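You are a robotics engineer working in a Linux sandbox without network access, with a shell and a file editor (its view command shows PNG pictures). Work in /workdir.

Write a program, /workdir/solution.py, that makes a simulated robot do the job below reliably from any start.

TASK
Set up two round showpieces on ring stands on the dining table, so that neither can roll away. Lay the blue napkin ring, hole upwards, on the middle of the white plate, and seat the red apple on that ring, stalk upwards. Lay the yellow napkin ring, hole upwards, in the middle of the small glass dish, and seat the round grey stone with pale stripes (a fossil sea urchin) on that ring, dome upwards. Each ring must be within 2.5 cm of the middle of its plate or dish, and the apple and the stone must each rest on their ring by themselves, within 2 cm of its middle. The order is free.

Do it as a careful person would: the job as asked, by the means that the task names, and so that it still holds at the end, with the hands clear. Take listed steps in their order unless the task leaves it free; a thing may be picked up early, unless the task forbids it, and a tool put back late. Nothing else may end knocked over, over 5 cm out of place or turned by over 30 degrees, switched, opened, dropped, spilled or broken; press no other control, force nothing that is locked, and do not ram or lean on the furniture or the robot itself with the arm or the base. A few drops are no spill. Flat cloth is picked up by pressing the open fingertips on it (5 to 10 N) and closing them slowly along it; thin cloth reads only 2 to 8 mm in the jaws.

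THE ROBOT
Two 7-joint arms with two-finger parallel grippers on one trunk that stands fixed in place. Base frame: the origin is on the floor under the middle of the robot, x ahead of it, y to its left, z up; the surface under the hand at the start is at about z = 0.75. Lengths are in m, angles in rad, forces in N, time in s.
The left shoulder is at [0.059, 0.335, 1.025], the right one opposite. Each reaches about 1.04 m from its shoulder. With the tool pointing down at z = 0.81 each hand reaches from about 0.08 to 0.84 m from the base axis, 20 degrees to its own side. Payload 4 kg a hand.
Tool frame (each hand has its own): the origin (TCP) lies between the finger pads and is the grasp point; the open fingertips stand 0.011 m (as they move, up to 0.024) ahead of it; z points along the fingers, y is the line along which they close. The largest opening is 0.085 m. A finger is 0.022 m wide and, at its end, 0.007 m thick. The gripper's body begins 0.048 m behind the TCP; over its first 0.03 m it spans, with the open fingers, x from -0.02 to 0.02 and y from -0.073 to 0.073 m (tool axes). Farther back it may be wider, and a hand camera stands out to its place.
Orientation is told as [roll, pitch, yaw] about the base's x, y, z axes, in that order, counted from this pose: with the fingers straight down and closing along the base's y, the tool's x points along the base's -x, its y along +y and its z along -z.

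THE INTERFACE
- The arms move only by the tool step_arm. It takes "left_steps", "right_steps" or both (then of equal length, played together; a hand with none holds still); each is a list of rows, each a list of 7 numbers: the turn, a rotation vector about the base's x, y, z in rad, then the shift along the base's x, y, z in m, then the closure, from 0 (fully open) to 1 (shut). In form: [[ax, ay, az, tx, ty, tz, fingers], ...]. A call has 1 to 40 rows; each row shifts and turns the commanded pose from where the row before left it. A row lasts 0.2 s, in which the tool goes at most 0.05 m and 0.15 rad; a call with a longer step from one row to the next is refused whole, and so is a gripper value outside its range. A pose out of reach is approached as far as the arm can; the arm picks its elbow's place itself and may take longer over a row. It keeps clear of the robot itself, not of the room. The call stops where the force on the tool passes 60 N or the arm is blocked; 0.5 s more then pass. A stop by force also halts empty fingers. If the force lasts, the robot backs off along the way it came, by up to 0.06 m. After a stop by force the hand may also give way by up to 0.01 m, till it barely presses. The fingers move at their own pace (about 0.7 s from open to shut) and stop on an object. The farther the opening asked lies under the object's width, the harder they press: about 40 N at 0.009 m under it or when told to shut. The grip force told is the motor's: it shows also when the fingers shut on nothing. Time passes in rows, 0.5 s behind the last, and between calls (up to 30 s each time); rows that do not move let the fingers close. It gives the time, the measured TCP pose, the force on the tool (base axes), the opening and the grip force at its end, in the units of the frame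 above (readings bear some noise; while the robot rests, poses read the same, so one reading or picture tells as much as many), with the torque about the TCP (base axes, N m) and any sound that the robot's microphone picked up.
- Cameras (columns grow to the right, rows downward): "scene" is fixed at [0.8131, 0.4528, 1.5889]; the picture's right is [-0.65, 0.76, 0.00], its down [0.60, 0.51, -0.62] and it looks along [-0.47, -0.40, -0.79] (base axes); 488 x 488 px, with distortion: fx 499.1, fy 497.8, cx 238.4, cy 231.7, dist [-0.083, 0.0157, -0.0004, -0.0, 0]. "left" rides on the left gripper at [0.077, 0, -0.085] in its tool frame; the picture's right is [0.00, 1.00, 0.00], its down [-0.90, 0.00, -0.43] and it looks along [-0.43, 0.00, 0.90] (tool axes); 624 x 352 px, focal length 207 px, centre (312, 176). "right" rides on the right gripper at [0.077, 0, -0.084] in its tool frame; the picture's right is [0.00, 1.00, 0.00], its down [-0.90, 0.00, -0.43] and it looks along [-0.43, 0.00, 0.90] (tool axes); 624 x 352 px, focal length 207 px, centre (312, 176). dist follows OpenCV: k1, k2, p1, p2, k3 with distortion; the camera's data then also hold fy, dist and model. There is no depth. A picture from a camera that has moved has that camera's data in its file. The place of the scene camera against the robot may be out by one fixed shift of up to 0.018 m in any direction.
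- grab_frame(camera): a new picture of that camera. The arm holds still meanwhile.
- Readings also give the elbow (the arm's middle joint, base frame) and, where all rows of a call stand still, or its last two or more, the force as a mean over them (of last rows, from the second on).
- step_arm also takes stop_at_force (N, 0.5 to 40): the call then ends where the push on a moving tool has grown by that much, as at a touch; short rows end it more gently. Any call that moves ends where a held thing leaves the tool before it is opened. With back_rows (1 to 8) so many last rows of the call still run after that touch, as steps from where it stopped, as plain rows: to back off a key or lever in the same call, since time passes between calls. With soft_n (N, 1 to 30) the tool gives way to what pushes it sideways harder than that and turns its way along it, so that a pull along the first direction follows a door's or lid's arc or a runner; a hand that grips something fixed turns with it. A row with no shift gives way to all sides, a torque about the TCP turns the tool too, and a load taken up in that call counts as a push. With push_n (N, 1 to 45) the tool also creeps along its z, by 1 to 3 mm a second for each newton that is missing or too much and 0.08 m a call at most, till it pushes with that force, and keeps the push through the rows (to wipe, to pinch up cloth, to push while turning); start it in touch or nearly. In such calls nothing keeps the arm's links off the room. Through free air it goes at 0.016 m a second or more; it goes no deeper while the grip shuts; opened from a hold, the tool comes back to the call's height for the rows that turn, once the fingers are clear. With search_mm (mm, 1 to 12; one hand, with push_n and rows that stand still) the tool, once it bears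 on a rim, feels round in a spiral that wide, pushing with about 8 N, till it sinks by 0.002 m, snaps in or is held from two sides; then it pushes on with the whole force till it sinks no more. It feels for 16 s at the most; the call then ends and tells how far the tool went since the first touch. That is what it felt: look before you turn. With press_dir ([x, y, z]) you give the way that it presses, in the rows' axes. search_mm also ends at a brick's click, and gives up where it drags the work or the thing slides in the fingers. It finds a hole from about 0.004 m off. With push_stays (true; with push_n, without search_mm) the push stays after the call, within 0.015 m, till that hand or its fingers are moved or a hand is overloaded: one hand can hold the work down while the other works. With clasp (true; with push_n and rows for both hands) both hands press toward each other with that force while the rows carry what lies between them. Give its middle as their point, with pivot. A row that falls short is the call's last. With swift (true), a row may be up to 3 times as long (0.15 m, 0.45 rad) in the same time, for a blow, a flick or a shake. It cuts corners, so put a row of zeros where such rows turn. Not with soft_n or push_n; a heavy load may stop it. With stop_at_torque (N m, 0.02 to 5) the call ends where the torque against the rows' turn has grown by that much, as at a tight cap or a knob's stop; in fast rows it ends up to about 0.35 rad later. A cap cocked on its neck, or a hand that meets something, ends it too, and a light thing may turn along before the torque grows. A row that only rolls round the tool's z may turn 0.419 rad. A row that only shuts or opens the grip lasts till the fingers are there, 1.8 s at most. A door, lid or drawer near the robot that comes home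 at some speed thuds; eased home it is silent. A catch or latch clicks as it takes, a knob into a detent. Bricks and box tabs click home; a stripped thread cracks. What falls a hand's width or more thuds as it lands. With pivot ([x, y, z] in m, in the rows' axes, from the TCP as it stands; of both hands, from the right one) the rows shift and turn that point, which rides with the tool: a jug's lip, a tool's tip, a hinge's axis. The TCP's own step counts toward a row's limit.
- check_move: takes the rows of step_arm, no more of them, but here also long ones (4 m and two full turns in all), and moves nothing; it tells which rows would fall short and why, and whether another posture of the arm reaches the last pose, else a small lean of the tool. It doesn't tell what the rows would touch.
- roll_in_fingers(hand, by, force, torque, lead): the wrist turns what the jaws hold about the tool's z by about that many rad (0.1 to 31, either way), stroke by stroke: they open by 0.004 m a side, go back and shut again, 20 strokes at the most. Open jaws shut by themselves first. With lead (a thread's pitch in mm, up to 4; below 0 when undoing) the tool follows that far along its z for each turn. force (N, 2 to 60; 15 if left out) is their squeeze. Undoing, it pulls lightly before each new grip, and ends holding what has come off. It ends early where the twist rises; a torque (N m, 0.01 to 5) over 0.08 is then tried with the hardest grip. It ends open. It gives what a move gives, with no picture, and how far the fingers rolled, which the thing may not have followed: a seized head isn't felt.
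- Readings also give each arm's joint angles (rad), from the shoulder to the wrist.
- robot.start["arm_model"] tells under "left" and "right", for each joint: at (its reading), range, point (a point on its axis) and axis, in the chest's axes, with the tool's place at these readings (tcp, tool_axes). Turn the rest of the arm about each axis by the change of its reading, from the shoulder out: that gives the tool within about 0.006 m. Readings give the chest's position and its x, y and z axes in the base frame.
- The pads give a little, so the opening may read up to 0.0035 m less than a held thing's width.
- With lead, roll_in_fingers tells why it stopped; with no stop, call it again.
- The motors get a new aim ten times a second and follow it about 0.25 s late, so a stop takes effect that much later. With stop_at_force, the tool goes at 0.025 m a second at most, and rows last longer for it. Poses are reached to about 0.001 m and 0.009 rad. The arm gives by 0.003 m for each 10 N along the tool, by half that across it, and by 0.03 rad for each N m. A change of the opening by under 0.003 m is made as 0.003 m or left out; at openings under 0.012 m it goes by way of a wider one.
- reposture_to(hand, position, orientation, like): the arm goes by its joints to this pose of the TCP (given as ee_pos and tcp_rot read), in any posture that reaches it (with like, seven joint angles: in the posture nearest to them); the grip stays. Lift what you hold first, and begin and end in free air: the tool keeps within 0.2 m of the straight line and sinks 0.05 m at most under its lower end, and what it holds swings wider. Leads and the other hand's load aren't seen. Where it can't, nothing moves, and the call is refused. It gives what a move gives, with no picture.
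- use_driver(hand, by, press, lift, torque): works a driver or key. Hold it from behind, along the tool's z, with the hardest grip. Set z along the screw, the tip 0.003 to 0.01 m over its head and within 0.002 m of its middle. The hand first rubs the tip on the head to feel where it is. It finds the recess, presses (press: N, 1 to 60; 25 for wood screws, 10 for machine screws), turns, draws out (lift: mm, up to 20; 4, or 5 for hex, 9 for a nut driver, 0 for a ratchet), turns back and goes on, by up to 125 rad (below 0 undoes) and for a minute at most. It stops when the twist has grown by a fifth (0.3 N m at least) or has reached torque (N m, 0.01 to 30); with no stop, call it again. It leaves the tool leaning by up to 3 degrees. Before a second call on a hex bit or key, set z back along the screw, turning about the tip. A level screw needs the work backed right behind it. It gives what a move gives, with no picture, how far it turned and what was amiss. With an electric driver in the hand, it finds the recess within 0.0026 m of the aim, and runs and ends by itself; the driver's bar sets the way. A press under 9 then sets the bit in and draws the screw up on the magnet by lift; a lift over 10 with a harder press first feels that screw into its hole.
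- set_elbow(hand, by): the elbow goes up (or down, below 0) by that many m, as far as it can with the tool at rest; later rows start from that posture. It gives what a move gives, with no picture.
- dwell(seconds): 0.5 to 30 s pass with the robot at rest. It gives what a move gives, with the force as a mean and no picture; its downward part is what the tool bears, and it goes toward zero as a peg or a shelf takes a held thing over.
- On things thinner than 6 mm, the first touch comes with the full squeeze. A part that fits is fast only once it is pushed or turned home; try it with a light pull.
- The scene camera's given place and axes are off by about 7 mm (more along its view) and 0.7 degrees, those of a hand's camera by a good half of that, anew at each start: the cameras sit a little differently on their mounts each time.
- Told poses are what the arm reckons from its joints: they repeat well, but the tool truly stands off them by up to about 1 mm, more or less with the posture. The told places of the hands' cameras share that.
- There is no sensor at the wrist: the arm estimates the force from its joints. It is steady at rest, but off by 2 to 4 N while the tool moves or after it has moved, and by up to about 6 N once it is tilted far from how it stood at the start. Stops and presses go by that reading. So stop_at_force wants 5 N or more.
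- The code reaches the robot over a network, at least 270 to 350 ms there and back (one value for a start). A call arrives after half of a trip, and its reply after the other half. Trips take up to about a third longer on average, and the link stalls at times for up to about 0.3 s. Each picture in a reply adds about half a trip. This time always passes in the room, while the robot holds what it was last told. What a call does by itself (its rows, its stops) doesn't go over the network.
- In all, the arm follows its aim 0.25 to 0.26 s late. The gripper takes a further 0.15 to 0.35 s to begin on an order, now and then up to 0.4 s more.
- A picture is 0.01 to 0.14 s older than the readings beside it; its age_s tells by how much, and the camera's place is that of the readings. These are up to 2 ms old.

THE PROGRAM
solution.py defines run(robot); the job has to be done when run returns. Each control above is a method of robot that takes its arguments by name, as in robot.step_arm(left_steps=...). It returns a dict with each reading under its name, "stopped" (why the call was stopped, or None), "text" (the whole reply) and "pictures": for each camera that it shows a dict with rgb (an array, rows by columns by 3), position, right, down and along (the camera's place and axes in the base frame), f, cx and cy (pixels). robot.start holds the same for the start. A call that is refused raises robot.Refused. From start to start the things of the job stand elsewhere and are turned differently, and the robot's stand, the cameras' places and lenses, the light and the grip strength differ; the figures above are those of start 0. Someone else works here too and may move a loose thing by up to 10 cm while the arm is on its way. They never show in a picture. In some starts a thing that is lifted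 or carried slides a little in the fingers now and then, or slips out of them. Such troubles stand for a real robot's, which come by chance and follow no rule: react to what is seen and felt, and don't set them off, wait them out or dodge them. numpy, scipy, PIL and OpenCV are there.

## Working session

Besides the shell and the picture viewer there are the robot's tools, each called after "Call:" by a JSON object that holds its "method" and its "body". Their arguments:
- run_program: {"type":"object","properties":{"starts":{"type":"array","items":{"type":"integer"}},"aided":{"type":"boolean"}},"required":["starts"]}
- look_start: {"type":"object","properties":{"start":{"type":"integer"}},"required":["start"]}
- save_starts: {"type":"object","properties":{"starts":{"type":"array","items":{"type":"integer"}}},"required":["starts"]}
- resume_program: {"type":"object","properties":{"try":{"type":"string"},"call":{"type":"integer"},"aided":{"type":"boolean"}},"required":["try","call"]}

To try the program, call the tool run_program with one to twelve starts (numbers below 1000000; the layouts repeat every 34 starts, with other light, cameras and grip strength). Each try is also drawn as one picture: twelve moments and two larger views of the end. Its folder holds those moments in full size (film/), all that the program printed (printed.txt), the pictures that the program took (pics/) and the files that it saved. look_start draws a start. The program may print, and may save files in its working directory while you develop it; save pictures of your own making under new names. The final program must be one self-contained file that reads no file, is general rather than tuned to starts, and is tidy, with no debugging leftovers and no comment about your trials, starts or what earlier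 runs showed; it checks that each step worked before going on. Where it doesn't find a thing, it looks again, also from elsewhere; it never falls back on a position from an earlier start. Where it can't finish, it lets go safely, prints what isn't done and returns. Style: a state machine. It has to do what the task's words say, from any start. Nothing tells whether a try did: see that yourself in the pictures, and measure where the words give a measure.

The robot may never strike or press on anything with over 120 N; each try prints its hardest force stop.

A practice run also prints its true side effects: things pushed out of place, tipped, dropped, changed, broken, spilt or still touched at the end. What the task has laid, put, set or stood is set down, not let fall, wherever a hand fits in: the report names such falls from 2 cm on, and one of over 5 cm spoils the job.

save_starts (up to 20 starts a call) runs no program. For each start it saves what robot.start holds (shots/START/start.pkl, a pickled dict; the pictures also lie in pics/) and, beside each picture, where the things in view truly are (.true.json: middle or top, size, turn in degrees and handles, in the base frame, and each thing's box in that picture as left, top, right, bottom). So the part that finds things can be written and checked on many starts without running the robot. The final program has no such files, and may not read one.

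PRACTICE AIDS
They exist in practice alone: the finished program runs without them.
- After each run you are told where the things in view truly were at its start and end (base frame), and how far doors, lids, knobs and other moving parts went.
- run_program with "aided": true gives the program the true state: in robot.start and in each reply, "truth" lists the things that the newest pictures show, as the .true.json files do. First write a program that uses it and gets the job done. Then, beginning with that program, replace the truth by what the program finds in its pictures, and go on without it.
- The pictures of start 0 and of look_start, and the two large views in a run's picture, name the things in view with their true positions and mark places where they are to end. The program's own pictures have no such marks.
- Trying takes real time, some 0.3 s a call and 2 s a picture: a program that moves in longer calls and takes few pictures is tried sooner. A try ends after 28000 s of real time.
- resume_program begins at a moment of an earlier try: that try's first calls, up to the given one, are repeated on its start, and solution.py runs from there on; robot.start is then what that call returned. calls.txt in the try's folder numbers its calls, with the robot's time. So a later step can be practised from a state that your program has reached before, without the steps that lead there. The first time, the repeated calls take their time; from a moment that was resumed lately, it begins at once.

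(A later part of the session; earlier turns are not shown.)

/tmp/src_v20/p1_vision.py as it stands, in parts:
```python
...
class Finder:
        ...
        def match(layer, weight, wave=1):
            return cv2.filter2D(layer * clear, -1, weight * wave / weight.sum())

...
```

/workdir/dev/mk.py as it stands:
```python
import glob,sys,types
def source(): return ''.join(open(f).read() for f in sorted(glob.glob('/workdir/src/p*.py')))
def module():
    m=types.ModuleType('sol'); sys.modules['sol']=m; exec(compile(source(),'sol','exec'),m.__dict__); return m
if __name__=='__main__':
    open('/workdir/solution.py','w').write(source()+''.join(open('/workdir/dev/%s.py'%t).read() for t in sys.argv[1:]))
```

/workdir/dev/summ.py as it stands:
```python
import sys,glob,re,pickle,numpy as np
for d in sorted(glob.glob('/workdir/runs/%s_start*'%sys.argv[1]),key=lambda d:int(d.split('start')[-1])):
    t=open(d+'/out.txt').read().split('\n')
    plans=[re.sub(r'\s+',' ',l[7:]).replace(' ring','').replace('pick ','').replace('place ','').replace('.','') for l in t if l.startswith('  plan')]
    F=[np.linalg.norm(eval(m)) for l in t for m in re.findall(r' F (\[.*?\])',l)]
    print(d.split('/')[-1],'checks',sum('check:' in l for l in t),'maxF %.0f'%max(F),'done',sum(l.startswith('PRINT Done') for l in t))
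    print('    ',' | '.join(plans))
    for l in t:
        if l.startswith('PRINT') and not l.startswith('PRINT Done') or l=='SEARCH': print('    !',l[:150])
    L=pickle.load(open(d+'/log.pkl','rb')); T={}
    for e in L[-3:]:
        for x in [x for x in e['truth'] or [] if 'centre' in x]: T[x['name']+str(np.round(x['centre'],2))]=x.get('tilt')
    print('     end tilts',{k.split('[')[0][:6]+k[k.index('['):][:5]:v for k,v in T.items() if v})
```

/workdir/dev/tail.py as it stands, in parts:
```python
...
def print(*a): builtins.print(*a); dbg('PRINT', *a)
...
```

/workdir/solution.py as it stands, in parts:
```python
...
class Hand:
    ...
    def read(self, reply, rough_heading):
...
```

```bash
cd /workdir; python3 dev/summ.py 025 | grep -v "nothing is left" | cut -c1-150 | grep -E "start|end tilts|SEARCH"; python3 - <<'E'
import pickle
for k in (106,108):
    L=pickle.load(open('/workdir/runs/025_start%d/log.pkl'%k,'rb'))
    print([ (t['name'],t['centre'],t['tilt']) for t in L[-1]['truth'] if t['name'] in('apple','napkin ring','fossil sea urchin')])
E
grep -E "plan|PRINT" runs/025_start108/out.txt | cut -c1-140
```

```text
025_start83 checks 0 maxF 6 done 4
     end tilts {}
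025_start106 checks 0 maxF 3 done 4
     end tilts {}
025_start108 checks 7 maxF 7 done 4
     end tilts {}
025_start111 checks 1 maxF 11 done 4
     end tilts {}
025_start113 checks 1 maxF 4 done 4
    ! SEARCH
     end tilts {}
025_start120 checks 0 maxF 5 done 4
     end tilts {'napkin[0.65': 180}
[('napkin ring', [0.447, -0.019, 0.768], 0), ('apple', [0.452, -0.019, 0.814], 0), ('napkin ring', [0.641, 0.13, 0.767], 0), ('fossil sea urchin', [0.642, 0.13, 0.793], 0), ('napkin ring', [0.6, -0.35, 0.763], 0)]
[('napkin ring', [0.453, -0.01, 0.768], 0), ('apple', [0.457, -0.014, 0.814], 0), ('napkin ring', [0.648, 0.129, 0.767], 0), ('fossil sea urchin', [0.649, 0.13, 0.793], 0), ('napkin ring', [0.6, -0.35, 0.763], 0)]
  plan blue ring -> plate right pick [ 5. 10.] place [39. 10.]
PRINT FORCED DROP blue ring [ 0.452 -0.086  0.813]
PRINT CARRY: nothing is left between the fingers
  plan blue ring -> plate right pick [81. -5.] place [39. -5.]
PRINT  #17 inspected n4 2.1s blue:[ 0.45  -0.078  0.776] s0.79 t23 e[0 0 1]/20 [-0.01  0.38  0.92]
  plan blue ring -> [ 0.46 -0.26  0.75] right pick [ 93. -10.] place [10. 10.]
  plan blue ring -> plate right pick [34. 10.] place [39. 10.]
  plan apple -> blue ring left pick [-31.   5.] place [-41.   5.]
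PRINT FORCED DROP apple [0.517 0.036 0.837]
PRINT CARRY: nothing is left between the fingers
PRINT  #40 inspected n5 0.4s apple:[0.458 0.035 0.793] s0.78 t89 e[2 2 2]/96 [0.8  0.6  0.02]
  plan blue ring -> [ 0.46 -0.26  0.75] right pick [75. 10.] place [10. 10.]
PRINT reposture left [-0.777, 0.583, -1.386, 1.852, -2.147, -0.956, 2.164] [0.192, 0.213, 0.072, 1.873, 0.061, 0.625, -0.169] None
  plan apple -> [ 0.7  -0.14  0.75] left pick [ 35. -35.] place [-61.  55.]
  plan blue ring -> plate right pick [35. 10.] place [39. 10.]
PRINT  #63 inspected n4 0.1s apple:[ 0.703 -0.14   0.787] s0.76 t178 e[-1  0  5]/176 [-0.03 -0.02 -1.  ]
  plan apple -> [ 0.46 -0.3   0.75] right pick [77. 55.] place [-43. -35.]
PRINT  #73 inspected n4 0.5s apple:[ 0.444 -0.299  0.785] s0.66 t90 e[ 1 -1  0]/101 [-0.56  0.83 -0.  ]
  plan apple -> [ 0.46 -0.3   0.75] right pick [-55.  50.] place [-43. -35.]
PRINT reposture right [-0.794, 0.73, -1.562, 1.847, -2.0, -1.129, 2.063] [-0.23, 0.244, -0.443, 1.866, 0.295, 0.639, -0.377] None
  plan apple -> blue ring right pick [ 4. 10.] place [39. 10.]
PRINT FORCED DROP apple [ 0.461 -0.109  0.884]
PRINT CARRY: nothing is left between the fingers
  plan apple -> blue ring right pick [-19.  10.] place [39. 10.]
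  plan yellow ring -> dish left pick [-16.   0.] place [-19.   0.]
PRINT FORCED DROP yellow ring [0.588 0.152 0.823]
PRINT CARRY: nothing is left between the fingers
PRINT  #101 inspected n5 2.8s yellow:[0.535 0.115 0.771] s0.73 t90 e[2 1 0]/90 [-0.8  0.6  0. ]
  plan yellow ring -> [0.54 0.22 0.75] left pick [-73.  55.] place [-25. -25.]
  plan yellow ring -> dish left pick [11.  0.] place [-19.   0.]
  plan stone -> yellow ring left pick [-30.  15.] place [-19.  15.]
PRINT FORCED DROP stone [0.65  0.075 0.82 ]
PRINT CARRY: nothing is left between the fingers
PRINT  #123 inspected n4 8.4s stone:[0.658 0.013 0.766] s0.74 t139 e[1 0 1]/138 [-0.64  0.11 -0.76]
  plan stone -> [0.54 0.22 0.75] left pick [-4. 55.] place [ 11. -35.]
  plan stone -> yellow ring left pick [-2. 15.] place [-19.  15.]
PRINT FORCED DROP stone [0.626 0.144 0.82 ]
PRINT CARRY: nothing is left between the fingers
PRINT  #139 inspected n5 9.2s stone:[0.62  0.153 0.778] s0.57 t42 e[1 1 2]/44 [ 0.46 -0.49  0.74]
  plan yellow ring -> [0.7  0.02 0.75] left pick [-56.  20.] place [-26.  20.]
  plan stone -> [0.62 0.26 0.75] left pick [66. 15.] place [-8.  0.]
  plan yellow ring -> dish left pick [-38.   5.] place [-19.   0.]
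  plan stone -> yellow ring left pick [29. 15.] place [-19.  15.]
PRINT Done: the blue ring stands on the plate.
PRINT Done: the apple stands on the blue ring.
PRINT Done: the yellow ring stands on the dish.
PRINT Done: the stone stands on the yellow ring.
```

View /workdir/runs/025_start108/film.png

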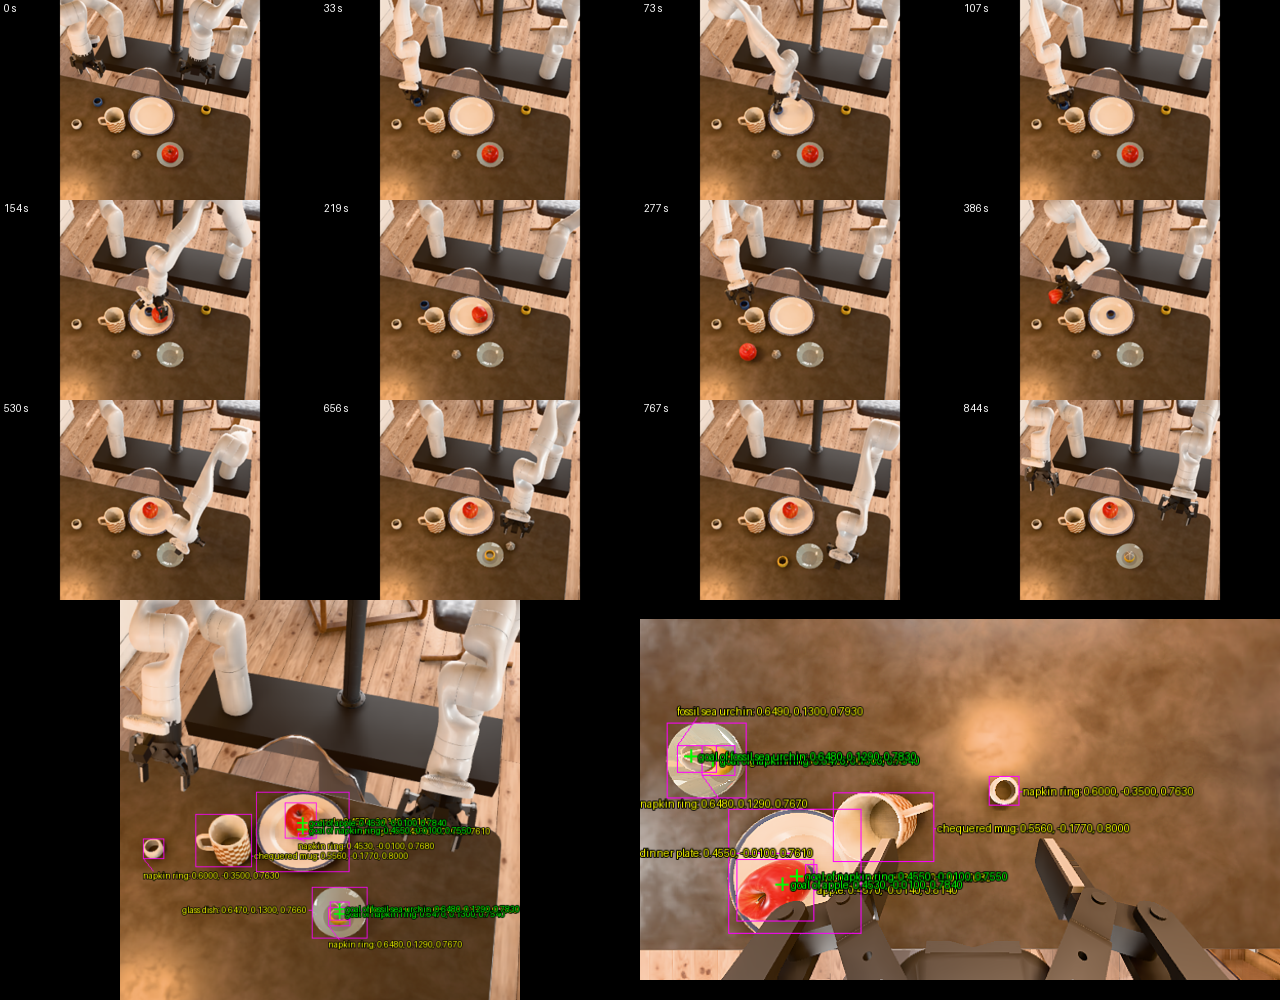

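```bash
cd /workdir; python3 dev/mk.py; wc -l solution.py; awk 'length>120' solution.py | wc -l; python3 -m pyflakes solution.py 2>&1 | head; python3 -c "import ast;ast.parse(open('solution.py').read());print('ok')"; grep -nE "truth|open\(|pickle|dbg|start [0-9]|trial|debug|sleep" solution.py; tail -5 solution.py; md5sum solution.py; cp solution.py /tmp/final_v20.py
```

```text
1331 solution.py
0
python3.13: No module named pyflakes
ok
        hand.rise()


def run(robot):
    Job(robot).run()
b43557fb237dd0639c8d13958e0e357c  solution.py
```

Call:
{"method": "run_program", "body": {"starts": [20,21,22,23,24,25,26,27,28,29]}}

```text
start 20: the program ran to its end; ended at 151 s after 90 calls; force stops 0; side effects: none; picture: runs/026_start20/film.png
truly, at the start (base frame, m): napkin ring middle [0.45, -0.3, 0.763], turned 90.0 degrees; table plate top [0.455, -0.01, 0.755], turned 90.0 degrees; apple middle [0.64, 0.13, 0.787], turned 90.0 degrees; napkin ring middle [0.443, 0.248, 0.763], turned 100.0 degrees; table dish top [0.64, 0.13, 0.754], turned 90.0 degrees; fossil sea urchin middle [0.67, -0.02, 0.763], turned 90.0 degrees; chequered mug middle [0.556, -0.177, 0.8], turned -70.0 degrees; napkin ring middle [0.6, -0.35, 0.763], turned 90.0 degrees; glass dish middle [0.64, 0.13, 0.766], turned 90.0 degrees; dinner plate middle [0.455, -0.01, 0.761], turned 90.0 degrees
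truly, at the end (base frame, m): napkin ring middle [0.457, -0.01, 0.768], turned 124.0 degrees; table plate top [0.455, -0.01, 0.755], turned 90.0 degrees; apple middle [0.457, -0.01, 0.814], turned 105.0 degrees; napkin ring middle [0.641, 0.129, 0.767], turned 93.0 degrees; table dish top [0.64, 0.13, 0.754], turned 90.0 degrees; fossil sea urchin middle [0.64, 0.13, 0.793], turned 101.0 degrees; chequered mug middle [0.556, -0.177, 0.8], turned -70.0 degrees; napkin ring middle [0.6, -0.35, 0.763], turned 90.0 degrees; glass dish middle [0.64, 0.13, 0.766], turned 90.0 degrees; dinner plate middle [0.455, -0.01, 0.761], turned 90.0 degrees
Done: the blue ring stands on the plate.
Done: the apple stands on the blue ring.
Done: the yellow ring stands on the dish.
Done: the stone stands on the yellow ring.

start 21: the program ran to its end; ended at 144 s after 90 calls; force stops 0; side effects: none; picture: runs/026_start21/film.png
truly, at the start (base frame, m): napkin ring middle [0.45, -0.25, 0.763], turned 90.0 degrees; table plate top [0.455, 0.04, 0.755], turned 90.0 degrees; apple middle [0.64, 0.18, 0.787], turned 90.0 degrees; napkin ring middle [0.504, 0.369, 0.763], turned 20.0 degrees; table dish top [0.64, 0.18, 0.754], turned 90.0 degrees; fossil sea urchin middle [0.67, 0.03, 0.763], turned 90.0 degrees; chequered mug middle [0.556, -0.127, 0.8], turned -70.0 degrees; glass dish middle [0.64, 0.18, 0.766], turned 90.0 degrees; dinner plate middle [0.455, 0.04, 0.761], turned 90.0 degrees; napkin ring middle [0.6, -0.3, 0.763], turned 90.0 degrees
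truly, at the end (base frame, m): napkin ring middle [0.455, 0.039, 0.768], turned 120.0 degrees; table plate top [0.455, 0.04, 0.755], turned 90.0 degrees; apple middle [0.454, 0.04, 0.814], turned 104.0 degrees; napkin ring middle [0.641, 0.18, 0.767], turned 0.0 degrees; table dish top [0.64, 0.18, 0.754], turned 90.0 degrees; fossil sea urchin middle [0.64, 0.182, 0.793], turned 102.0 degrees; napkin ring middle [0.6, -0.3, 0.763], turned 90.0 degrees; chequered mug middle [0.556, -0.127, 0.8], turned -70.0 degrees; glass dish middle [0.64, 0.18, 0.766], turned 90.0 degrees; dinner plate middle [0.455, 0.04, 0.761], turned 90.0 degrees
Done: the blue ring stands on the plate.
Done: the apple stands on the blue ring.
Done: the yellow ring stands on the dish.
Done: the stone stands on the yellow ring.

start 22: the program ran to its end; ended at 155 s after 96 calls; force stops 0; side effects: none; picture: runs/026_start22/film.png
truly, at the start (base frame, m): napkin ring middle [0.5, -0.35, 0.763], turned 90.0 degrees; table plate top [0.505, -0.06, 0.755], turned 90.0 degrees; apple middle [0.69, 0.08, 0.787], turned 90.0 degrees; napkin ring middle [0.477, 0.241, 0.763], turned -105.0 degrees; table dish top [0.69, 0.08, 0.754], turned 90.0 degrees; fossil sea urchin middle [0.72, -0.07, 0.763], turned 90.0 degrees; chequered mug middle [0.606, -0.227, 0.8], turned -70.0 degrees; dinner plate middle [0.505, -0.06, 0.761], turned 90.0 degrees; napkin ring middle [0.65, -0.4, 0.763], turned 90.0 degrees; glass dish middle [0.69, 0.08, 0.766], turned 90.0 degrees
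truly, at the end (base frame, m): napkin ring middle [0.506, -0.061, 0.768], turned 123.0 degrees; table plate top [0.505, -0.06, 0.755], turned 90.0 degrees; apple middle [0.506, -0.06, 0.814], turned 82.0 degrees; napkin ring middle [0.692, 0.079, 0.767], turned -107.0 degrees; table dish top [0.69, 0.08, 0.754], turned 90.0 degrees; fossil sea urchin middle [0.692, 0.078, 0.793], turned 101.0 degrees; chequered mug middle [0.606, -0.227, 0.8], turned -70.0 degrees; napkin ring middle [0.65, -0.4, 0.763], turned 90.0 degrees; dinner plate middle [0.505, -0.06, 0.761], turned 90.0 degrees; glass dish middle [0.69, 0.08, 0.766], turned 90.0 degrees
Done: the blue ring stands on the plate.
Done: the apple stands on the blue ring.
Done: the yellow ring stands on the dish.
Done: the stone stands on the yellow ring.

start 23: the program ran to its end; ended at 196 s after 120 calls; force stops 0; side effects: table plate was pushed out of place; picture: runs/026_start23/film.png
truly, at the start (base frame, m): napkin ring middle [0.45, -0.25, 0.763], turned 90.0 degrees; table plate top [0.455, 0.04, 0.755], turned 90.0 degrees; apple middle [0.64, 0.18, 0.787], turned 90.0 degrees; napkin ring middle [0.485, 0.381, 0.763], turned 86.0 degrees; table dish top [0.64, 0.18, 0.754], turned 90.0 degrees; fossil sea urchin middle [0.67, 0.03, 0.763], turned 90.0 degrees; glass dish middle [0.64, 0.18, 0.766], turned 90.0 degrees; dinner plate middle [0.455, 0.04, 0.761], turned 90.0 degrees; chequered mug middle [0.556, -0.127, 0.8], turned -70.0 degrees; napkin ring middle [0.6, -0.3, 0.763], turned 90.0 degrees
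truly, at the end (base frame, m): napkin ring middle [0.458, 0.171, 0.768], turned 95.0 degrees; table plate top [0.456, 0.171, 0.755], turned 87.0 degrees; apple middle [0.459, 0.172, 0.814], turned 107.0 degrees; napkin ring middle [0.642, 0.179, 0.767], turned 44.0 degrees; table dish top [0.64, 0.18, 0.754], turned 90.0 degrees; fossil sea urchin middle [0.642, 0.18, 0.793], turned 101.0 degrees; napkin ring middle [0.6, -0.3, 0.763], turned 90.0 degrees; chequered mug middle [0.556, -0.127, 0.8], turned -70.0 degrees; glass dish middle [0.64, 0.18, 0.766], turned 90.0 degrees; dinner plate middle [0.456, 0.171, 0.761], turned 87.0 degrees
CARRY: the plate is not ready for the blue ring
Done: the blue ring stands on the plate.
Done: the apple stands on the blue ring.
Done: the yellow ring stands on the dish.
Done: the stone stands on the yellow ring.

start 24: the program ran to its end; ended at 148 s after 90 calls; force stops 0; side effects: none; picture: runs/026_start24/film.png
truly, at the start (base frame, m): napkin ring middle [0.45, -0.3, 0.763], turned 90.0 degrees; table plate top [0.455, -0.01, 0.755], turned 90.0 degrees; apple middle [0.64, 0.13, 0.787], turned 90.0 degrees; napkin ring middle [0.608, 0.252, 0.763], turned 131.0 degrees; table dish top [0.64, 0.13, 0.754], turned 90.0 degrees; fossil sea urchin middle [0.67, -0.02, 0.763], turned 90.0 degrees; chequered mug middle [0.556, -0.177, 0.8], turned -70.0 degrees; napkin ring middle [0.6, -0.35, 0.763], turned 90.0 degrees; dinner plate middle [0.455, -0.01, 0.761], turned 90.0 degrees; glass dish middle [0.64, 0.13, 0.766], turned 90.0 degrees
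truly, at the end (base frame, m): napkin ring middle [0.456, -0.01, 0.768], turned 123.0 degrees; table plate top [0.455, -0.01, 0.755], turned 90.0 degrees; apple middle [0.456, -0.009, 0.814], turned 93.0 degrees; napkin ring middle [0.641, 0.13, 0.767], turned 120.0 degrees; table dish top [0.64, 0.13, 0.754], turned 90.0 degrees; fossil sea urchin middle [0.642, 0.13, 0.793], turned 101.0 degrees; chequered mug middle [0.556, -0.177, 0.8], turned -70.0 degrees; napkin ring middle [0.6, -0.35, 0.763], turned 90.0 degrees; glass dish middle [0.64, 0.13, 0.766], turned 90.0 degrees; dinner plate middle [0.455, -0.01, 0.761], turned 90.0 degrees
Done: the blue ring stands on the plate.
Done: the apple stands on the blue ring.
Done: the yellow ring stands on the dish.
Done: the stone stands on the yellow ring.

start 25: the program ran to its end; ended at 158 s after 99 calls; force stops 0; side effects: none; picture: runs/026_start25/film.png
truly, at the start (base frame, m): napkin ring middle [0.5, -0.3, 0.763], turned 90.0 degrees; table plate top [0.505, -0.01, 0.755], turned 90.0 degrees; apple middle [0.69, 0.13, 0.787], turned 90.0 degrees; napkin ring middle [0.538, 0.227, 0.763], turned -25.0 degrees; table dish top [0.69, 0.13, 0.754], turned 90.0 degrees; fossil sea urchin middle [0.72, -0.02, 0.763], turned 90.0 degrees; chequered mug middle [0.606, -0.177, 0.8], turned -70.0 degrees; napkin ring middle [0.65, -0.35, 0.763], turned 90.0 degrees; dinner plate middle [0.505, -0.01, 0.761], turned 90.0 degrees; glass dish middle [0.69, 0.13, 0.766], turned 90.0 degrees
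truly, at the end (base frame, m): napkin ring middle [0.506, -0.009, 0.768], turned 103.0 degrees; table plate top [0.505, -0.01, 0.755], turned 90.0 degrees; apple middle [0.505, -0.009, 0.814], turned 107.0 degrees; napkin ring middle [0.692, 0.128, 0.767], turned -49.0 degrees; table dish top [0.69, 0.13, 0.754], turned 90.0 degrees; fossil sea urchin middle [0.692, 0.128, 0.793], turned 100.0 degrees; chequered mug middle [0.606, -0.177, 0.8], turned -70.0 degrees; napkin ring middle [0.65, -0.35, 0.763], turned 90.0 degrees; glass dish middle [0.69, 0.13, 0.766], turned 90.0 degrees; dinner plate middle [0.505, -0.01, 0.761], turned 90.0 degrees
Done: the blue ring stands on the plate.
Done: the apple stands on the blue ring.
Done: the yellow ring stands on the dish.
Done: the stone stands on the yellow ring.

start 26: the program ran to its end; ended at 148 s after 90 calls; force stops 0; side effects: none; picture: runs/026_start26/film.png
truly, at the start (base frame, m): napkin ring middle [0.5, -0.25, 0.763], turned 90.0 degrees; table plate top [0.505, 0.04, 0.755], turned 90.0 degrees; apple middle [0.69, 0.18, 0.787], turned 90.0 degrees; napkin ring middle [0.57, 0.265, 0.763], turned 42.0 degrees; table dish top [0.69, 0.18, 0.754], turned 90.0 degrees; fossil sea urchin middle [0.72, 0.03, 0.763], turned 90.0 degrees; chequered mug middle [0.606, -0.127, 0.8], turned -70.0 degrees; napkin ring middle [0.65, -0.3, 0.763], turned 90.0 degrees; dinner plate middle [0.505, 0.04, 0.761], turned 90.0 degrees; glass dish middle [0.69, 0.18, 0.766], turned 90.0 degrees
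truly, at the end (base frame, m): napkin ring middle [0.505, 0.04, 0.768], turned 117.0 degrees; table plate top [0.505, 0.04, 0.755], turned 90.0 degrees; apple middle [0.504, 0.04, 0.814], turned 107.0 degrees; napkin ring middle [0.693, 0.18, 0.767], turned 36.0 degrees; table dish top [0.69, 0.18, 0.754], turned 90.0 degrees; fossil sea urchin middle [0.694, 0.18, 0.793], turned 101.0 degrees; napkin ring middle [0.65, -0.3, 0.763], turned 90.0 degrees; chequered mug middle [0.606, -0.127, 0.8], turned -70.0 degrees; glass dish middle [0.69, 0.18, 0.766], turned 90.0 degrees; dinner plate middle [0.505, 0.04, 0.761], turned 90.0 degrees
Done: the blue ring stands on the plate.
Done: the apple stands on the blue ring.
Done: the yellow ring stands on the dish.
Done: the stone stands on the yellow ring.

start 27: the program ran to its end; ended at 150 s after 90 calls; force stops 0; side effects: none; picture: runs/026_start27/film.png
truly, at the start (base frame, m): napkin ring middle [0.45, -0.25, 0.763], turned 90.0 degrees; table plate top [0.455, 0.04, 0.755], turned 90.0 degrees; apple middle [0.64, 0.18, 0.787], turned 90.0 degrees; napkin ring middle [0.434, 0.41, 0.763], turned -17.0 degrees; table dish top [0.64, 0.18, 0.754], turned 90.0 degrees; fossil sea urchin middle [0.67, 0.03, 0.763], turned 90.0 degrees; chequered mug middle [0.556, -0.127, 0.8], turned -70.0 degrees; glass dish middle [0.64, 0.18, 0.766], turned 90.0 degrees; dinner plate middle [0.455, 0.04, 0.761], turned 90.0 degrees; napkin ring middle [0.6, -0.3, 0.763], turned 90.0 degrees
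truly, at the end (base frame, m): napkin ring middle [0.454, 0.039, 0.768], turned 121.0 degrees; table plate top [0.455, 0.04, 0.755], turned 90.0 degrees; apple middle [0.452, 0.04, 0.814], turned 104.0 degrees; napkin ring middle [0.64, 0.18, 0.767], turned -37.0 degrees; table dish top [0.64, 0.18, 0.754], turned 90.0 degrees; fossil sea urchin middle [0.64, 0.181, 0.793], turned 103.0 degrees; napkin ring middle [0.6, -0.3, 0.763], turned 90.0 degrees; chequered mug middle [0.556, -0.127, 0.8], turned -70.0 degrees; glass dish middle [0.64, 0.18, 0.766], turned 90.0 degrees; dinner plate middle [0.455, 0.04, 0.761], turned 90.0 degrees
Done: the blue ring stands on the plate.
Done: the apple stands on the blue ring.
Done: the yellow ring stands on the dish.
Done: the stone stands on the yellow ring.

start 28: the program ran to its end; ended at 147 s after 90 calls; force stops 0; side effects: none; picture: runs/026_start28/film.png
truly, at the start (base frame, m): napkin ring middle [0.5, -0.3, 0.763], turned 90.0 degrees; table plate top [0.505, -0.01, 0.755], turned 90.0 degrees; apple middle [0.69, 0.13, 0.787], turned 90.0 degrees; napkin ring middle [0.514, 0.331, 0.763], turned 92.0 degrees; table dish top [0.69, 0.13, 0.754], turned 90.0 degrees; fossil sea urchin middle [0.72, -0.02, 0.763], turned 90.0 degrees; chequered mug middle [0.606, -0.177, 0.8], turned -70.0 degrees; napkin ring middle [0.65, -0.35, 0.763], turned 90.0 degrees; dinner plate middle [0.505, -0.01, 0.761], turned 90.0 degrees; glass dish middle [0.69, 0.13, 0.766], turned 90.0 degrees
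truly, at the end (base frame, m): napkin ring middle [0.504, -0.011, 0.768], turned 122.0 degrees; table plate top [0.505, -0.01, 0.755], turned 90.0 degrees; apple middle [0.504, -0.01, 0.814], turned 59.0 degrees; napkin ring middle [0.691, 0.129, 0.767], turned 75.0 degrees; table dish top [0.69, 0.13, 0.754], turned 90.0 degrees; fossil sea urchin middle [0.69, 0.129, 0.793], turned 100.0 degrees; chequered mug middle [0.606, -0.177, 0.8], turned -70.0 degrees; napkin ring middle [0.65, -0.35, 0.763], turned 90.0 degrees; glass dish middle [0.69, 0.13, 0.766], turned 90.0 degrees; dinner plate middle [0.505, -0.01, 0.761], turned 90.0 degrees
Done: the blue ring stands on the plate.
Done: the apple stands on the blue ring.
Done: the yellow ring stands on the dish.
Done: the stone stands on the yellow ring.

start 29: the program ran to its end; ended at 190 s after 108 calls; force stops 0; side effects: none; picture: runs/026_start29/film.png
truly, at the start (base frame, m): napkin ring middle [0.45, -0.25, 0.763], turned 90.0 degrees; table plate top [0.455, 0.04, 0.755], turned 90.0 degrees; apple middle [0.64, 0.18, 0.787], turned 90.0 degrees; napkin ring middle [0.471, 0.333, 0.763], turned -150.0 degrees; table dish top [0.64, 0.18, 0.754], turned 90.0 degrees; fossil sea urchin middle [0.67, 0.03, 0.763], turned 90.0 degrees; chequered mug middle [0.556, -0.127, 0.8], turned -70.0 degrees; napkin ring middle [0.6, -0.3, 0.763], turned 90.0 degrees; dinner plate middle [0.455, 0.04, 0.761], turned 90.0 degrees; glass dish middle [0.64, 0.18, 0.766], turned 90.0 degrees
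truly, at the end (base frame, m): napkin ring middle [0.455, 0.04, 0.768], turned 110.0 degrees; table plate top [0.455, 0.04, 0.755], turned 90.0 degrees; apple middle [0.455, 0.042, 0.814], turned 93.0 degrees; napkin ring middle [0.642, 0.18, 0.767], turned -174.0 degrees; table dish top [0.64, 0.18, 0.754], turned 90.0 degrees; fossil sea urchin middle [0.644, 0.18, 0.793], turned 102.0 degrees; dinner plate middle [0.455, 0.04, 0.761], turned 90.0 degrees; chequered mug middle [0.556, -0.127, 0.8], turned -70.0 degrees; napkin ring middle [0.6, -0.3, 0.763], turned 90.0 degrees; dining chair middle [0.442, -0.03, 0.404], turned 92.0 degrees; glass dish middle [0.64, 0.18, 0.766], turned 90.0 degrees
Done: the blue ring stands on the plate.
Done: the apple stands on the blue ring.
Done: the yellow ring stands on the dish.
Done: the stone stands on the yellow ring.
```

View /workdir/runs/026_start23/film.png

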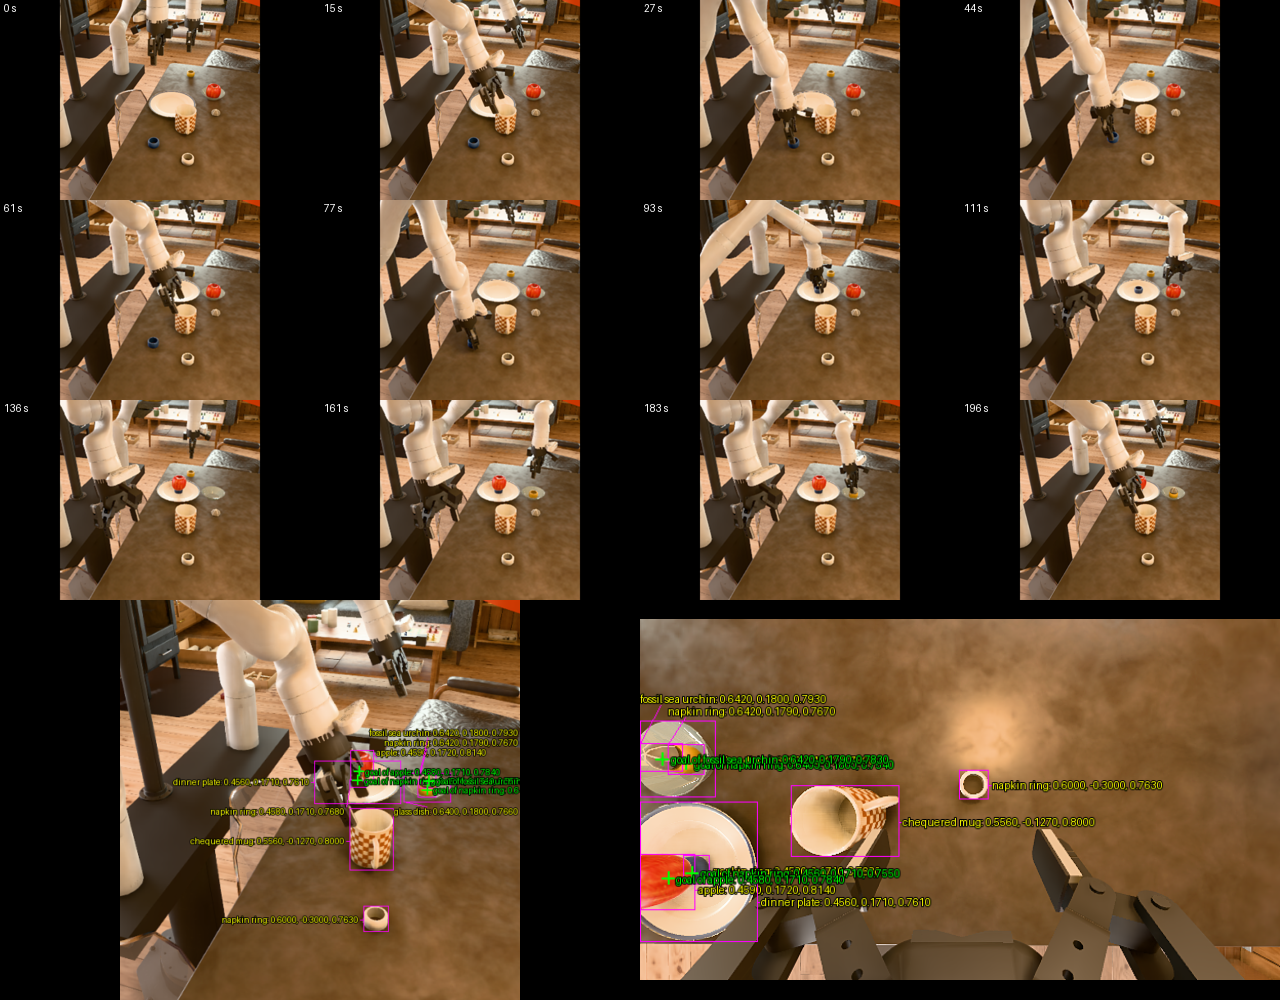

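```bash
cd /workdir/runs/026_start23; ls film pics | head -90 | tr '\n' ' '; echo; head -60 calls.txt | cut -c1-230
```

```text
film: 00_0s.png 01_15s.png 02_27s.png 03_44s.png 04_61s.png 05_77s.png 06_93s.png 07_111s.png 08_136s.png 09_161s.png 10_183s.png 11_196s.png  pics: 000_left.json 000_left.png 000_right.json 000_right.png 000_scene.json 000_scene.png 005_left.json 005_left.png 006_right.json 006_right.png 007_left.json 007_left.png 008_right.json 008_right.png 009_scene.json 009_scene.png 014_right.json 014_right.png 017_right.json 017_right.png 019_right.json 019_right.png 021_right.json 021_right.png 026_right.json 026_right.png 030_right.json 030_right.png 036_right.json 036_right.png 041_right.json 041_right.png 045_left.json 045_left.png 046_right.json 046_right.png 047_scene.json 047_scene.png 052_right.json 052_right.png 054_right.json 054_right.png 057_right.json 057_right.png 059_right.json 059_right.png 063_right.json 063_right.png 067_right.json 067_right.png 072_right.json 072_right.png 077_left.json 077_left.png 080_left.json 080_left.png 082_left.json 082_left.png 084_left.json 084_left.png 088_left.json 088_left.png 092_left.json 092_left.png 096_left.json 096_left.png 100_left.json 100_left.png 102_left.json 102_left.png 104_left.json 104_left.png 107_left.json 107_left.png 110_left.json 
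1 6.1 s step_arm
2 12.3 s step_arm
3 12.6 s grab_frame
4 13.2 s grab_frame
5 13.8 s grab_frame
6 14.2 s grab_frame
7 14.7 s grab_frame
8 21.9 s step_arm
9 22.1 s check_move
10 24.1 s step_arm
11 24.4 s grab_frame
12 27.1 s step_arm
13 27.4 s grab_frame
14 29.8 s step_arm
15 30.2 s grab_frame
16 31.9 s step_arm
17 32.2 s grab_frame
18 33.8 s step_arm
19 37.6 s step_arm
20 37.9 s grab_frame
21 39.9 s step_arm
22 43.7 s step_arm
23 44.0 s grab_frame
24 46.1 s step_arm
25 48.3 s step_arm
26 50.1 s step_arm
27 51.9 s step_arm
28 52.2 s grab_frame
29 54.2 s step_arm
30 55.4 s step_arm
31 57.2 s step_arm
32 57.5 s grab_frame
33 60.5 s step_arm
34 63.8 s step_arm
35 64.1 s grab_frame
36 64.6 s grab_frame
37 65.0 s grab_frame
38 69.3 s step_arm
39 69.6 s check_move
40 71.8 s step_arm
41 72.1 s grab_frame
42 74.5 s step_arm
43 74.8 s grab_frame
44 77.3 s step_arm
45 77.6 s grab_frame
46 79.3 s step_arm
47 79.5 s grab_frame
48 81.2 s step_arm
49 86.5 s step_arm
50 86.8 s grab_frame
51 89.0 s step_arm
52 92.7 s step_arm
53 93.0 s grab_frame
54 95.2 s step_arm
55 96.4 s step_arm
56 98.2 s step_arm
57 98.4 s grab_frame
58 105.3 s step_arm
59 105.6 s check_move
60 109.3 s step_arm
```

```bash
cd /workdir/runs/026_start23/pics; python3 - <<'E'
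import cv2,json,numpy as np
ims=[]
for n in ('014','017','021','026','030','036'):
    im=cv2.imread(n+'_right.png'); j=json.load(open(n+'_right.json')); print(n,np.round(j['position'],3),np.round(j['along'],2))
    cv2.putText(im,n,(5,20),0,0.7,(0,255,255),2); ims.append(im)
cv2.imwrite('/workdir/dev/m1.png',np.vstack([np.hstack(ims[i:i+2]) for i in (0,2,4)]))
E
```

```text
014 [ 0.507 -0.237  0.992] [-0.26 -0.06 -0.96]
017 [ 0.508 -0.238  0.907] [-0.26 -0.05 -0.96]
021 [ 0.508 -0.237  0.876] [-0.26 -0.06 -0.96]
026 [0.495 0.072 0.908] [-0.19 -0.18 -0.97]
030 [ 0.5   -0.239  0.919] [-0.26 -0.05 -0.97]
036 [ 0.5   -0.239  0.891] [-0.26 -0.06 -0.96]
```

View /workdir/dev/m1.png

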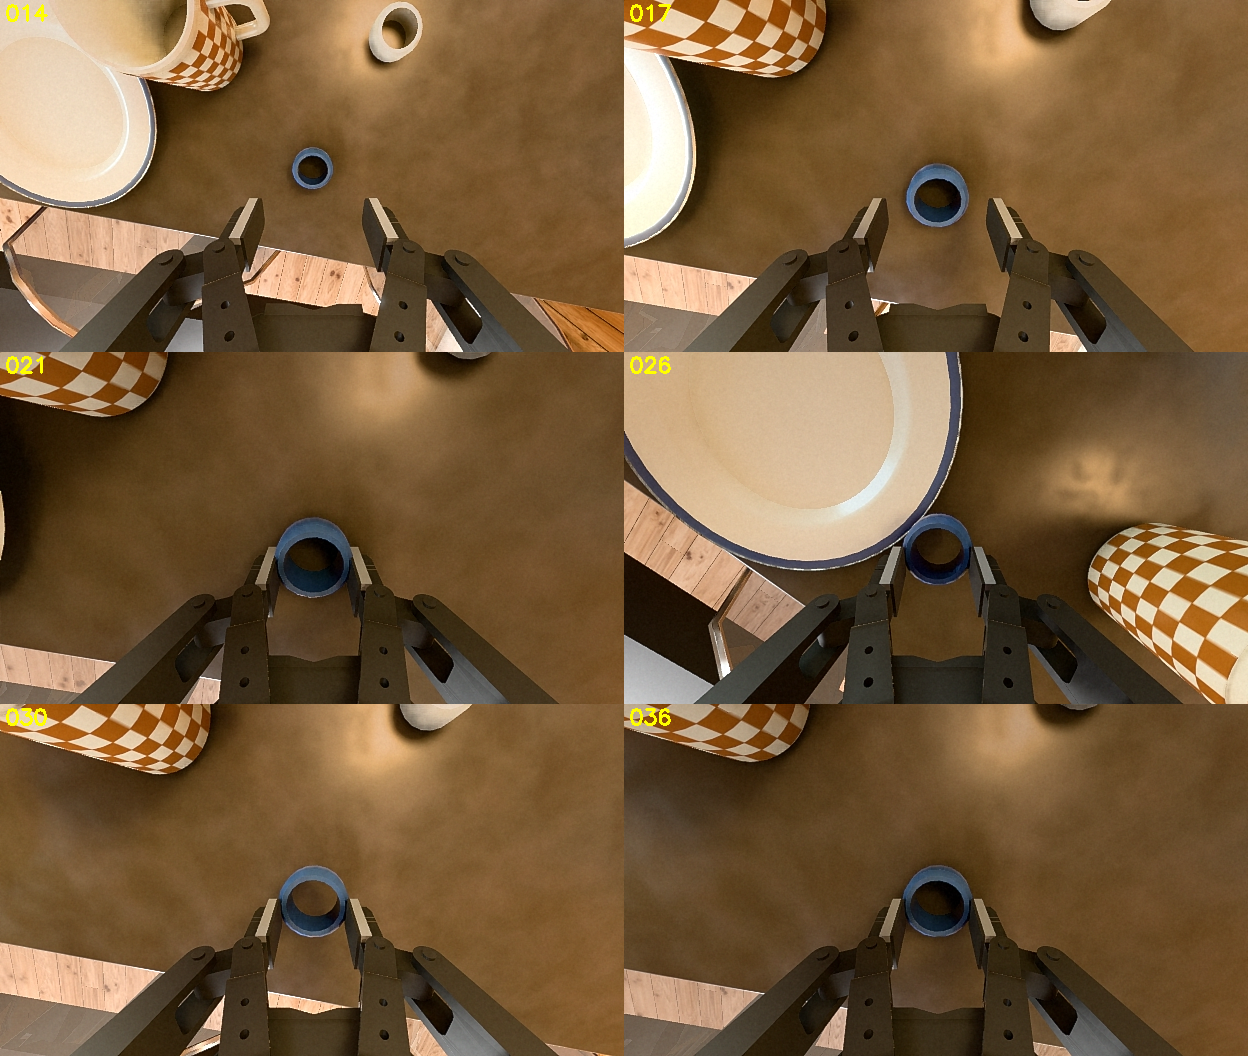

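```bash
cd /workdir; python3 - <<'E'
import glob,re,numpy as np
n=0
for d in sorted(glob.glob('runs/01[1-9]_*')+glob.glob('runs/02[0-5]_*')):
    try: t=open(d+'/out.txt').read().split('\n')
    except Exception: continue
    st=None; prev=None; name=None
    for i,l in enumerate(t):
        if re.fullmatch('[A-Z_]+',l): st=l
        m=re.match(r'  #(\d+) in hand \[([^]]*)\] (\w+):.*?(e\[[^]]*\]/\d+)?$',l)
        if m:
            o=np.array(m.group(2).split(),float); e=m.group(4)
            if st=='GRASP': prev=o; n+=1
            elif prev is not None:
                ee=np.array(re.findall(r'-?\d+',e)[:3],float) if e else np.zeros(3)
                if np.linalg.norm(o-prev)>4 or np.linalg.norm(ee)>6: print(d[5:],st,m.group(1),m.group(3),(o-prev).round(1),e)
                prev=o
print(n)
E
```

```text
011_start0 SET_DOWN 14 blue [-3.4  0.1  3.5] e[-2 -1 -5]/0
011_start1 SET_DOWN 16 blue [-3.8  0.5  3.4] e[-3 -3 -5]/0
011_start1 SET_DOWN 23 apple [-3.7 -0.1  0.9] e[-4  3 -4]/0
011_start12 SET_DOWN 14 blue [-3.4  0.2  3.4] e[-3  0 -4]/1
011_start12 SET_DOWN 21 apple [0.3 1.7 4.2] e[ 0  0 -4]/2
011_start12 CARRY 44 stone [-4.8 -0.4  5.8] e[-1  1 -6]/0
011_start12 SET_DOWN 46 stone [-1.9 -0.2  2.3] e[-1  0 -7]/0
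011_start2 SET_DOWN 14 blue [-2.8 -0.9  3.6] e[-2  0 -3]/0
011_start2 SET_DOWN 22 apple [-5.4 -0.4  2. ] e[-5  4 -4]/0
011_start2 SET_DOWN 24 apple [-0.4  1.   0. ] e[-4  3 -4]/0
011_start5 SET_DOWN 21 apple [-4.7 -0.4  2.2] e[-2  3 -3]/1
011_start6 SET_DOWN 16 blue [-4.4  0.1  4.6] e[-2 -2 -5]/1
011_start6 SET_DOWN 26 apple [-4.3  0.7  3.3] e[-5  2 -5]/0
011_start6 CARRY 37 yellow [ 0.4 -0.  -4.8] e[ 0 -1  0]/0
011_start7 SET_DOWN 13 blue [ 2.3 -0.2 -3.6] e[1 1 4]/1
011_start7 SET_DOWN 14 blue [-4.2 -0.6  6. ] e[-1  0 -3]/0
011_start7 CARRY 50 stone [-2.8  3.8  3.5] e[ 1 -4 -4]/10
011_start7 SET_DOWN 51 stone [-8.2 -4.   6.5] e[ -7  -5 -11]/10
011_start7 CARRY 52 stone [-4.8  0.5  2.9] e[-10  -4 -18]/17
011_start7 SET_DOWN 53 stone [0. 0. 0.] e[-11  -4 -18]/16
011_start7 SET_DOWN 60 stone [-3.  -0.2  4.9] e[-1 -1 -4]/1
011_start9 SET_DOWN 19 blue [-4.  -0.7  3.4] e[-2 -2 -4]/0
011_start9 CARRY 53 stone [-2.6  0.3  3.6] e[-1  1 -2]/2
012_start10 CARRY 58 apple [ 0.9 -0.5 -1.3] e[1 0 6]/170
012_start10 SET_DOWN 59 apple [ 0.4  0.4 -1.9] e[0 0 7]/171
012_start13 CARRY 40 blue [0. 0. 0.] e[-4  2 -7]/1
012_start13 CARRY 41 blue [0. 0. 0.] e[-4  3 -7]/0
012_start13 SET_DOWN 42 blue [0. 0. 0.] e[-3  3 -6]/0
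013_start13 SET_DOWN 32 blue [-2.4 -0.8  2.2] e[-3  3 -6]/0
013_start13 CARRY 38 apple [-5.5 -0.6  9.7] e[-1  1 -3]/7
013_start8 CARRY 48 apple [ 1.2 -0.2  5.6] e[ 2  0 -5]/6
013_start8 CARRY 97 stone [0. 0. 0.] e[  7   3 -13]/54
014_start13 CARRY 68 yellow [3.5 0.2 3.2] e[0 0 2]/1
014_start13 CARRY 96 stone [ 0. -1.  0.] e[ 5  2 -9]/51
014_start16 SET_DOWN 32 blue [-1.3 -0.4  1.2] e[-5 -3 -3]/1
015_start13 CARRY 49 yellow [-2.5  0.2 -3.6] e[-2  1 -3]/0
015_start17 CARRY 50 yellow [0. 0. 0.] e[ 2 -3 10]/0
015_start17 SET_DOWN 51 yellow [0. 0. 0.] e[ 2 -1 10]/0
016_start34 CARRY 71 apple [-8.6  0.1 -0.2] e[ 1 -1 -3]/5
017_start41 SET_DOWN 63 apple [0. 0. 0.] e[0 2 6]/172
017_start41 CARRY 88 blue [0. 0. 0.] e[-5  5 -4]/3
017_start41 SET_DOWN 89 blue [0. 0. 0.] e[-4  5 -4]/2
017_start41 CARRY 119 apple [-1.2 -1.4  3.8] e[-1  0 -2]/4
017_start42 CARRY 58 stone [0. 0. 0.] e[ 1  2 -7]/50
017_start42 SET_DOWN 59 stone [0. 0. 0.] e[ 1  2 -7]/50
017_start43 SET_DOWN 36 blue [-1.6  0.   1.1] e[-5  2 -3]/0
017_start52 CARRY 56 apple [0. 0. 0.] e[-1 -1  9]/2
017_start52 SET_DOWN 57 apple [0. 0. 0.] e[-1  0  9]/2
018_start40 CARRY 22 blue [-4.8 -0.4  3.9] e[-1 -1 -1]/14
018_start41 CARRY 77 apple [0. 0. 0.] e[ 3 -6  8]/13
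018_start41 SET_DOWN 78 apple [0. 0. 0.] e[ 3 -6  8]/11
018_start41 CARRY 119 apple [-8.  -0.2 -1.4] e[ 0 -1  0]/1
018_start45 CARRY 101 yellow [ 2.6 -0.4 13.3] e[0 0 1]/1
018_start47 CARRY 110 stone [0. 0. 0.] e[ 1  1 -7]/50
018_start47 SET_DOWN 111 stone [0. 0. 0.] e[ 1  1 -6]/50
019_start51 CARRY 85 stone [ 2.5 -1.5 -5. ] e[1 0 6]/0
019_start53 SET_DOWN 39 apple [0. 0. 0.] e[-2  1  9]/4
019_start53 CARRY 76 stone [ 0.7 -0.6  7.3] e[1 0 2]/3
020_start75 CARRY 26 yellow [-1.3  0.1 -4.9] e[ 0  1 -1]/0
021_start71 CARRY 34 apple [-1.9 -0.5  3.6] e[-1  1 -4]/0
022_start77 CARRY 30 apple [0. 0. 0.] e[1 1 6]/5
022_start77 CARRY 89 stone [0. 0. 0.] e[-2  3  7]/49
022_start77 SET_DOWN 90 stone [0. 0. 0.] e[-2  3  8]/49
022_start78 SET_DOWN 46 apple [0. 0. 0.] e[0 1 6]/177
022_start78 CARRY 175 stone [0. 0. 0.] e[-2  0 -7]/54
022_start78 SET_DOWN 176 stone [0. 0. 0.] e[-1  0 -8]/55
022_start79 CARRY 86 stone [0. 0. 0.] e[-2  1  6]/79
022_start79 SET_DOWN 87 stone [0. 0. 0.] e[-2  1  6]/78
023_start79 CARRY 50 blue [0. 0. 0.] e[-2  2 -7]/3
023_start79 SET_DOWN 51 blue [0. 0. 0.] e[-3  2 -7]/7
023_start79 CARRY 103 yellow [0. 0. 0.] e[ 3 -1  8]/2
023_start79 SET_DOWN 104 yellow [0. 0. 0.] e[4 0 9]/3
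023_start79 CARRY 109 stone [0. 0. 0.] e[ 3  2 -6]/58
023_start79 SET_DOWN 110 stone [0. 0. 0.] e[ 3  2 -6]/57
023_start85 CARRY 81 yellow [-2.7 -0.1  4.7] e[-3  0 -6]/10
023_start85 SET_DOWN 82 yellow [-0.2 -0.5  0. ] e[-4  1 -6]/10
025_start108 CARRY 50 apple [0. 0. 0.] e[-1  2  7]/173
025_start108 SET_DOWN 51 apple [0. 0. 0.] e[-1  2  6]/176
025_start108 SET_DOWN 150 stone [0. 0. 0.] e[ 4 -1 -6]/51
025_start111 CARRY 92 yellow [0. 0. 0.] e[ 2 -1 15]/1
025_start111 SET_DOWN 93 yellow [0. 0. 0.] e[ 5 -1 -4]/0
025_start113 CARRY 52 apple [ 0.4 -1.3  4.1] e[ 0  0 -1]/3
025_start120 CARRY 63 stone [0. 0. 0.] e[-3  0 -6]/50
025_start120 SET_DOWN 64 stone [0. 0. 0.] e[-3  0 -6]/50
940
```

```bash
cd /workdir; grep -nE "plan|PRINT" runs/023_start84/out.txt | cut -c1-130; n=$(grep -n "FORCED DROP apple.*0.886" runs/023_start84/out.txt | cut -d: -f1); sed -n "$n,+42p" runs/023_start84/out.txt | cut -c1-170
```

```text
7:  plan blue ring -> plate right pick [ 5. 10.] place [39. 10.]
14:  plan blue ring -> plate right pick [16. 10.] place [39. 10.]
28:PRINT FORCED DROP blue ring [ 0.455 -0.03   0.886]
30:PRINT CARRY: nothing is left between the fingers
36:  plan blue ring -> plate right pick [85. 10.] place [39. 10.]
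64:  plan apple -> blue ring left pick [-44.   0.] place [-41.   0.]
77:PRINT FORCED DROP apple [0.533 0.046 0.837]
79:PRINT CARRY: nothing is left between the fingers
86:  plan apple -> blue ring left pick [-16.  10.] place [-41.  10.]
97:PRINT  #32 inspected n5 0.1s apple:[0.578 0.07  0.79 ] s0.73 t48 e[-1  0 -1]/51 [0.7  0.23 0.67]
99:  plan apple -> [0.5  0.22 0.75] left pick [ 21. -20.] place [-15.  25.]
125:  plan apple -> blue ring left pick [-15.  10.] place [-41.  10.]
138:PRINT FORCED DROP apple [0.455 0.009 0.836]
140:PRINT CARRY: nothing is left between the fingers
147:  plan apple -> [0.42 0.22 0.75] left pick [-75.  10.] place [-18.  10.]
158:PRINT  #48 inspected n4 0.6s apple:[0.426 0.039 0.794] s0.74 t90 e[-1 -1  2]/80 [-0.2   0.98  0.  ]
160:  plan apple -> [0.5  0.22 0.75] left pick [-75.  55.] place [-51. -35.]
186:  plan blue ring -> plate left pick [-105.   10.] place [-41.  10.]
213:  plan apple -> blue ring left pick [ 9. 10.] place [-41.  10.]
240:  plan yellow ring -> dish left pick [-2.  0.] place [-19.   0.]
267:  plan stone -> yellow ring left pick [-30.  15.] place [-19.  15.]
280:PRINT FORCED DROP stone [0.649 0.118 0.822]
282:PRINT CARRY: nothing is left between the fingers
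295:PRINT  #85 inspected n5 12.4s stone:[0.638 0.109 0.775] s0.60 t78 e[-1  1 -1]/74 [-0.1  -0.97  0.22]
297:  plan stone -> [0.54 0.22 0.75] left pick [-105.   25.] place [11. 55.]
324:PRINT reposture left [-0.73, 0.475, -1.222, 1.85, -2.299, -0.843, 2.283] [0.218, 0.215, 0.103, 1.873, 0.047, 0.627, -0.15] Non
325:  plan stone -> yellow ring left pick [-3. 15.] place [-42.  15.]
357:PRINT Done: the blue ring stands on the plate.
358:PRINT Done: the apple stands on the blue ring.
359:PRINT Done: the yellow ring stands on the dish.
360:PRINT Done: the stone stands on the yellow ring.sed: -e expression #1, char 1: unknown command: ','
```

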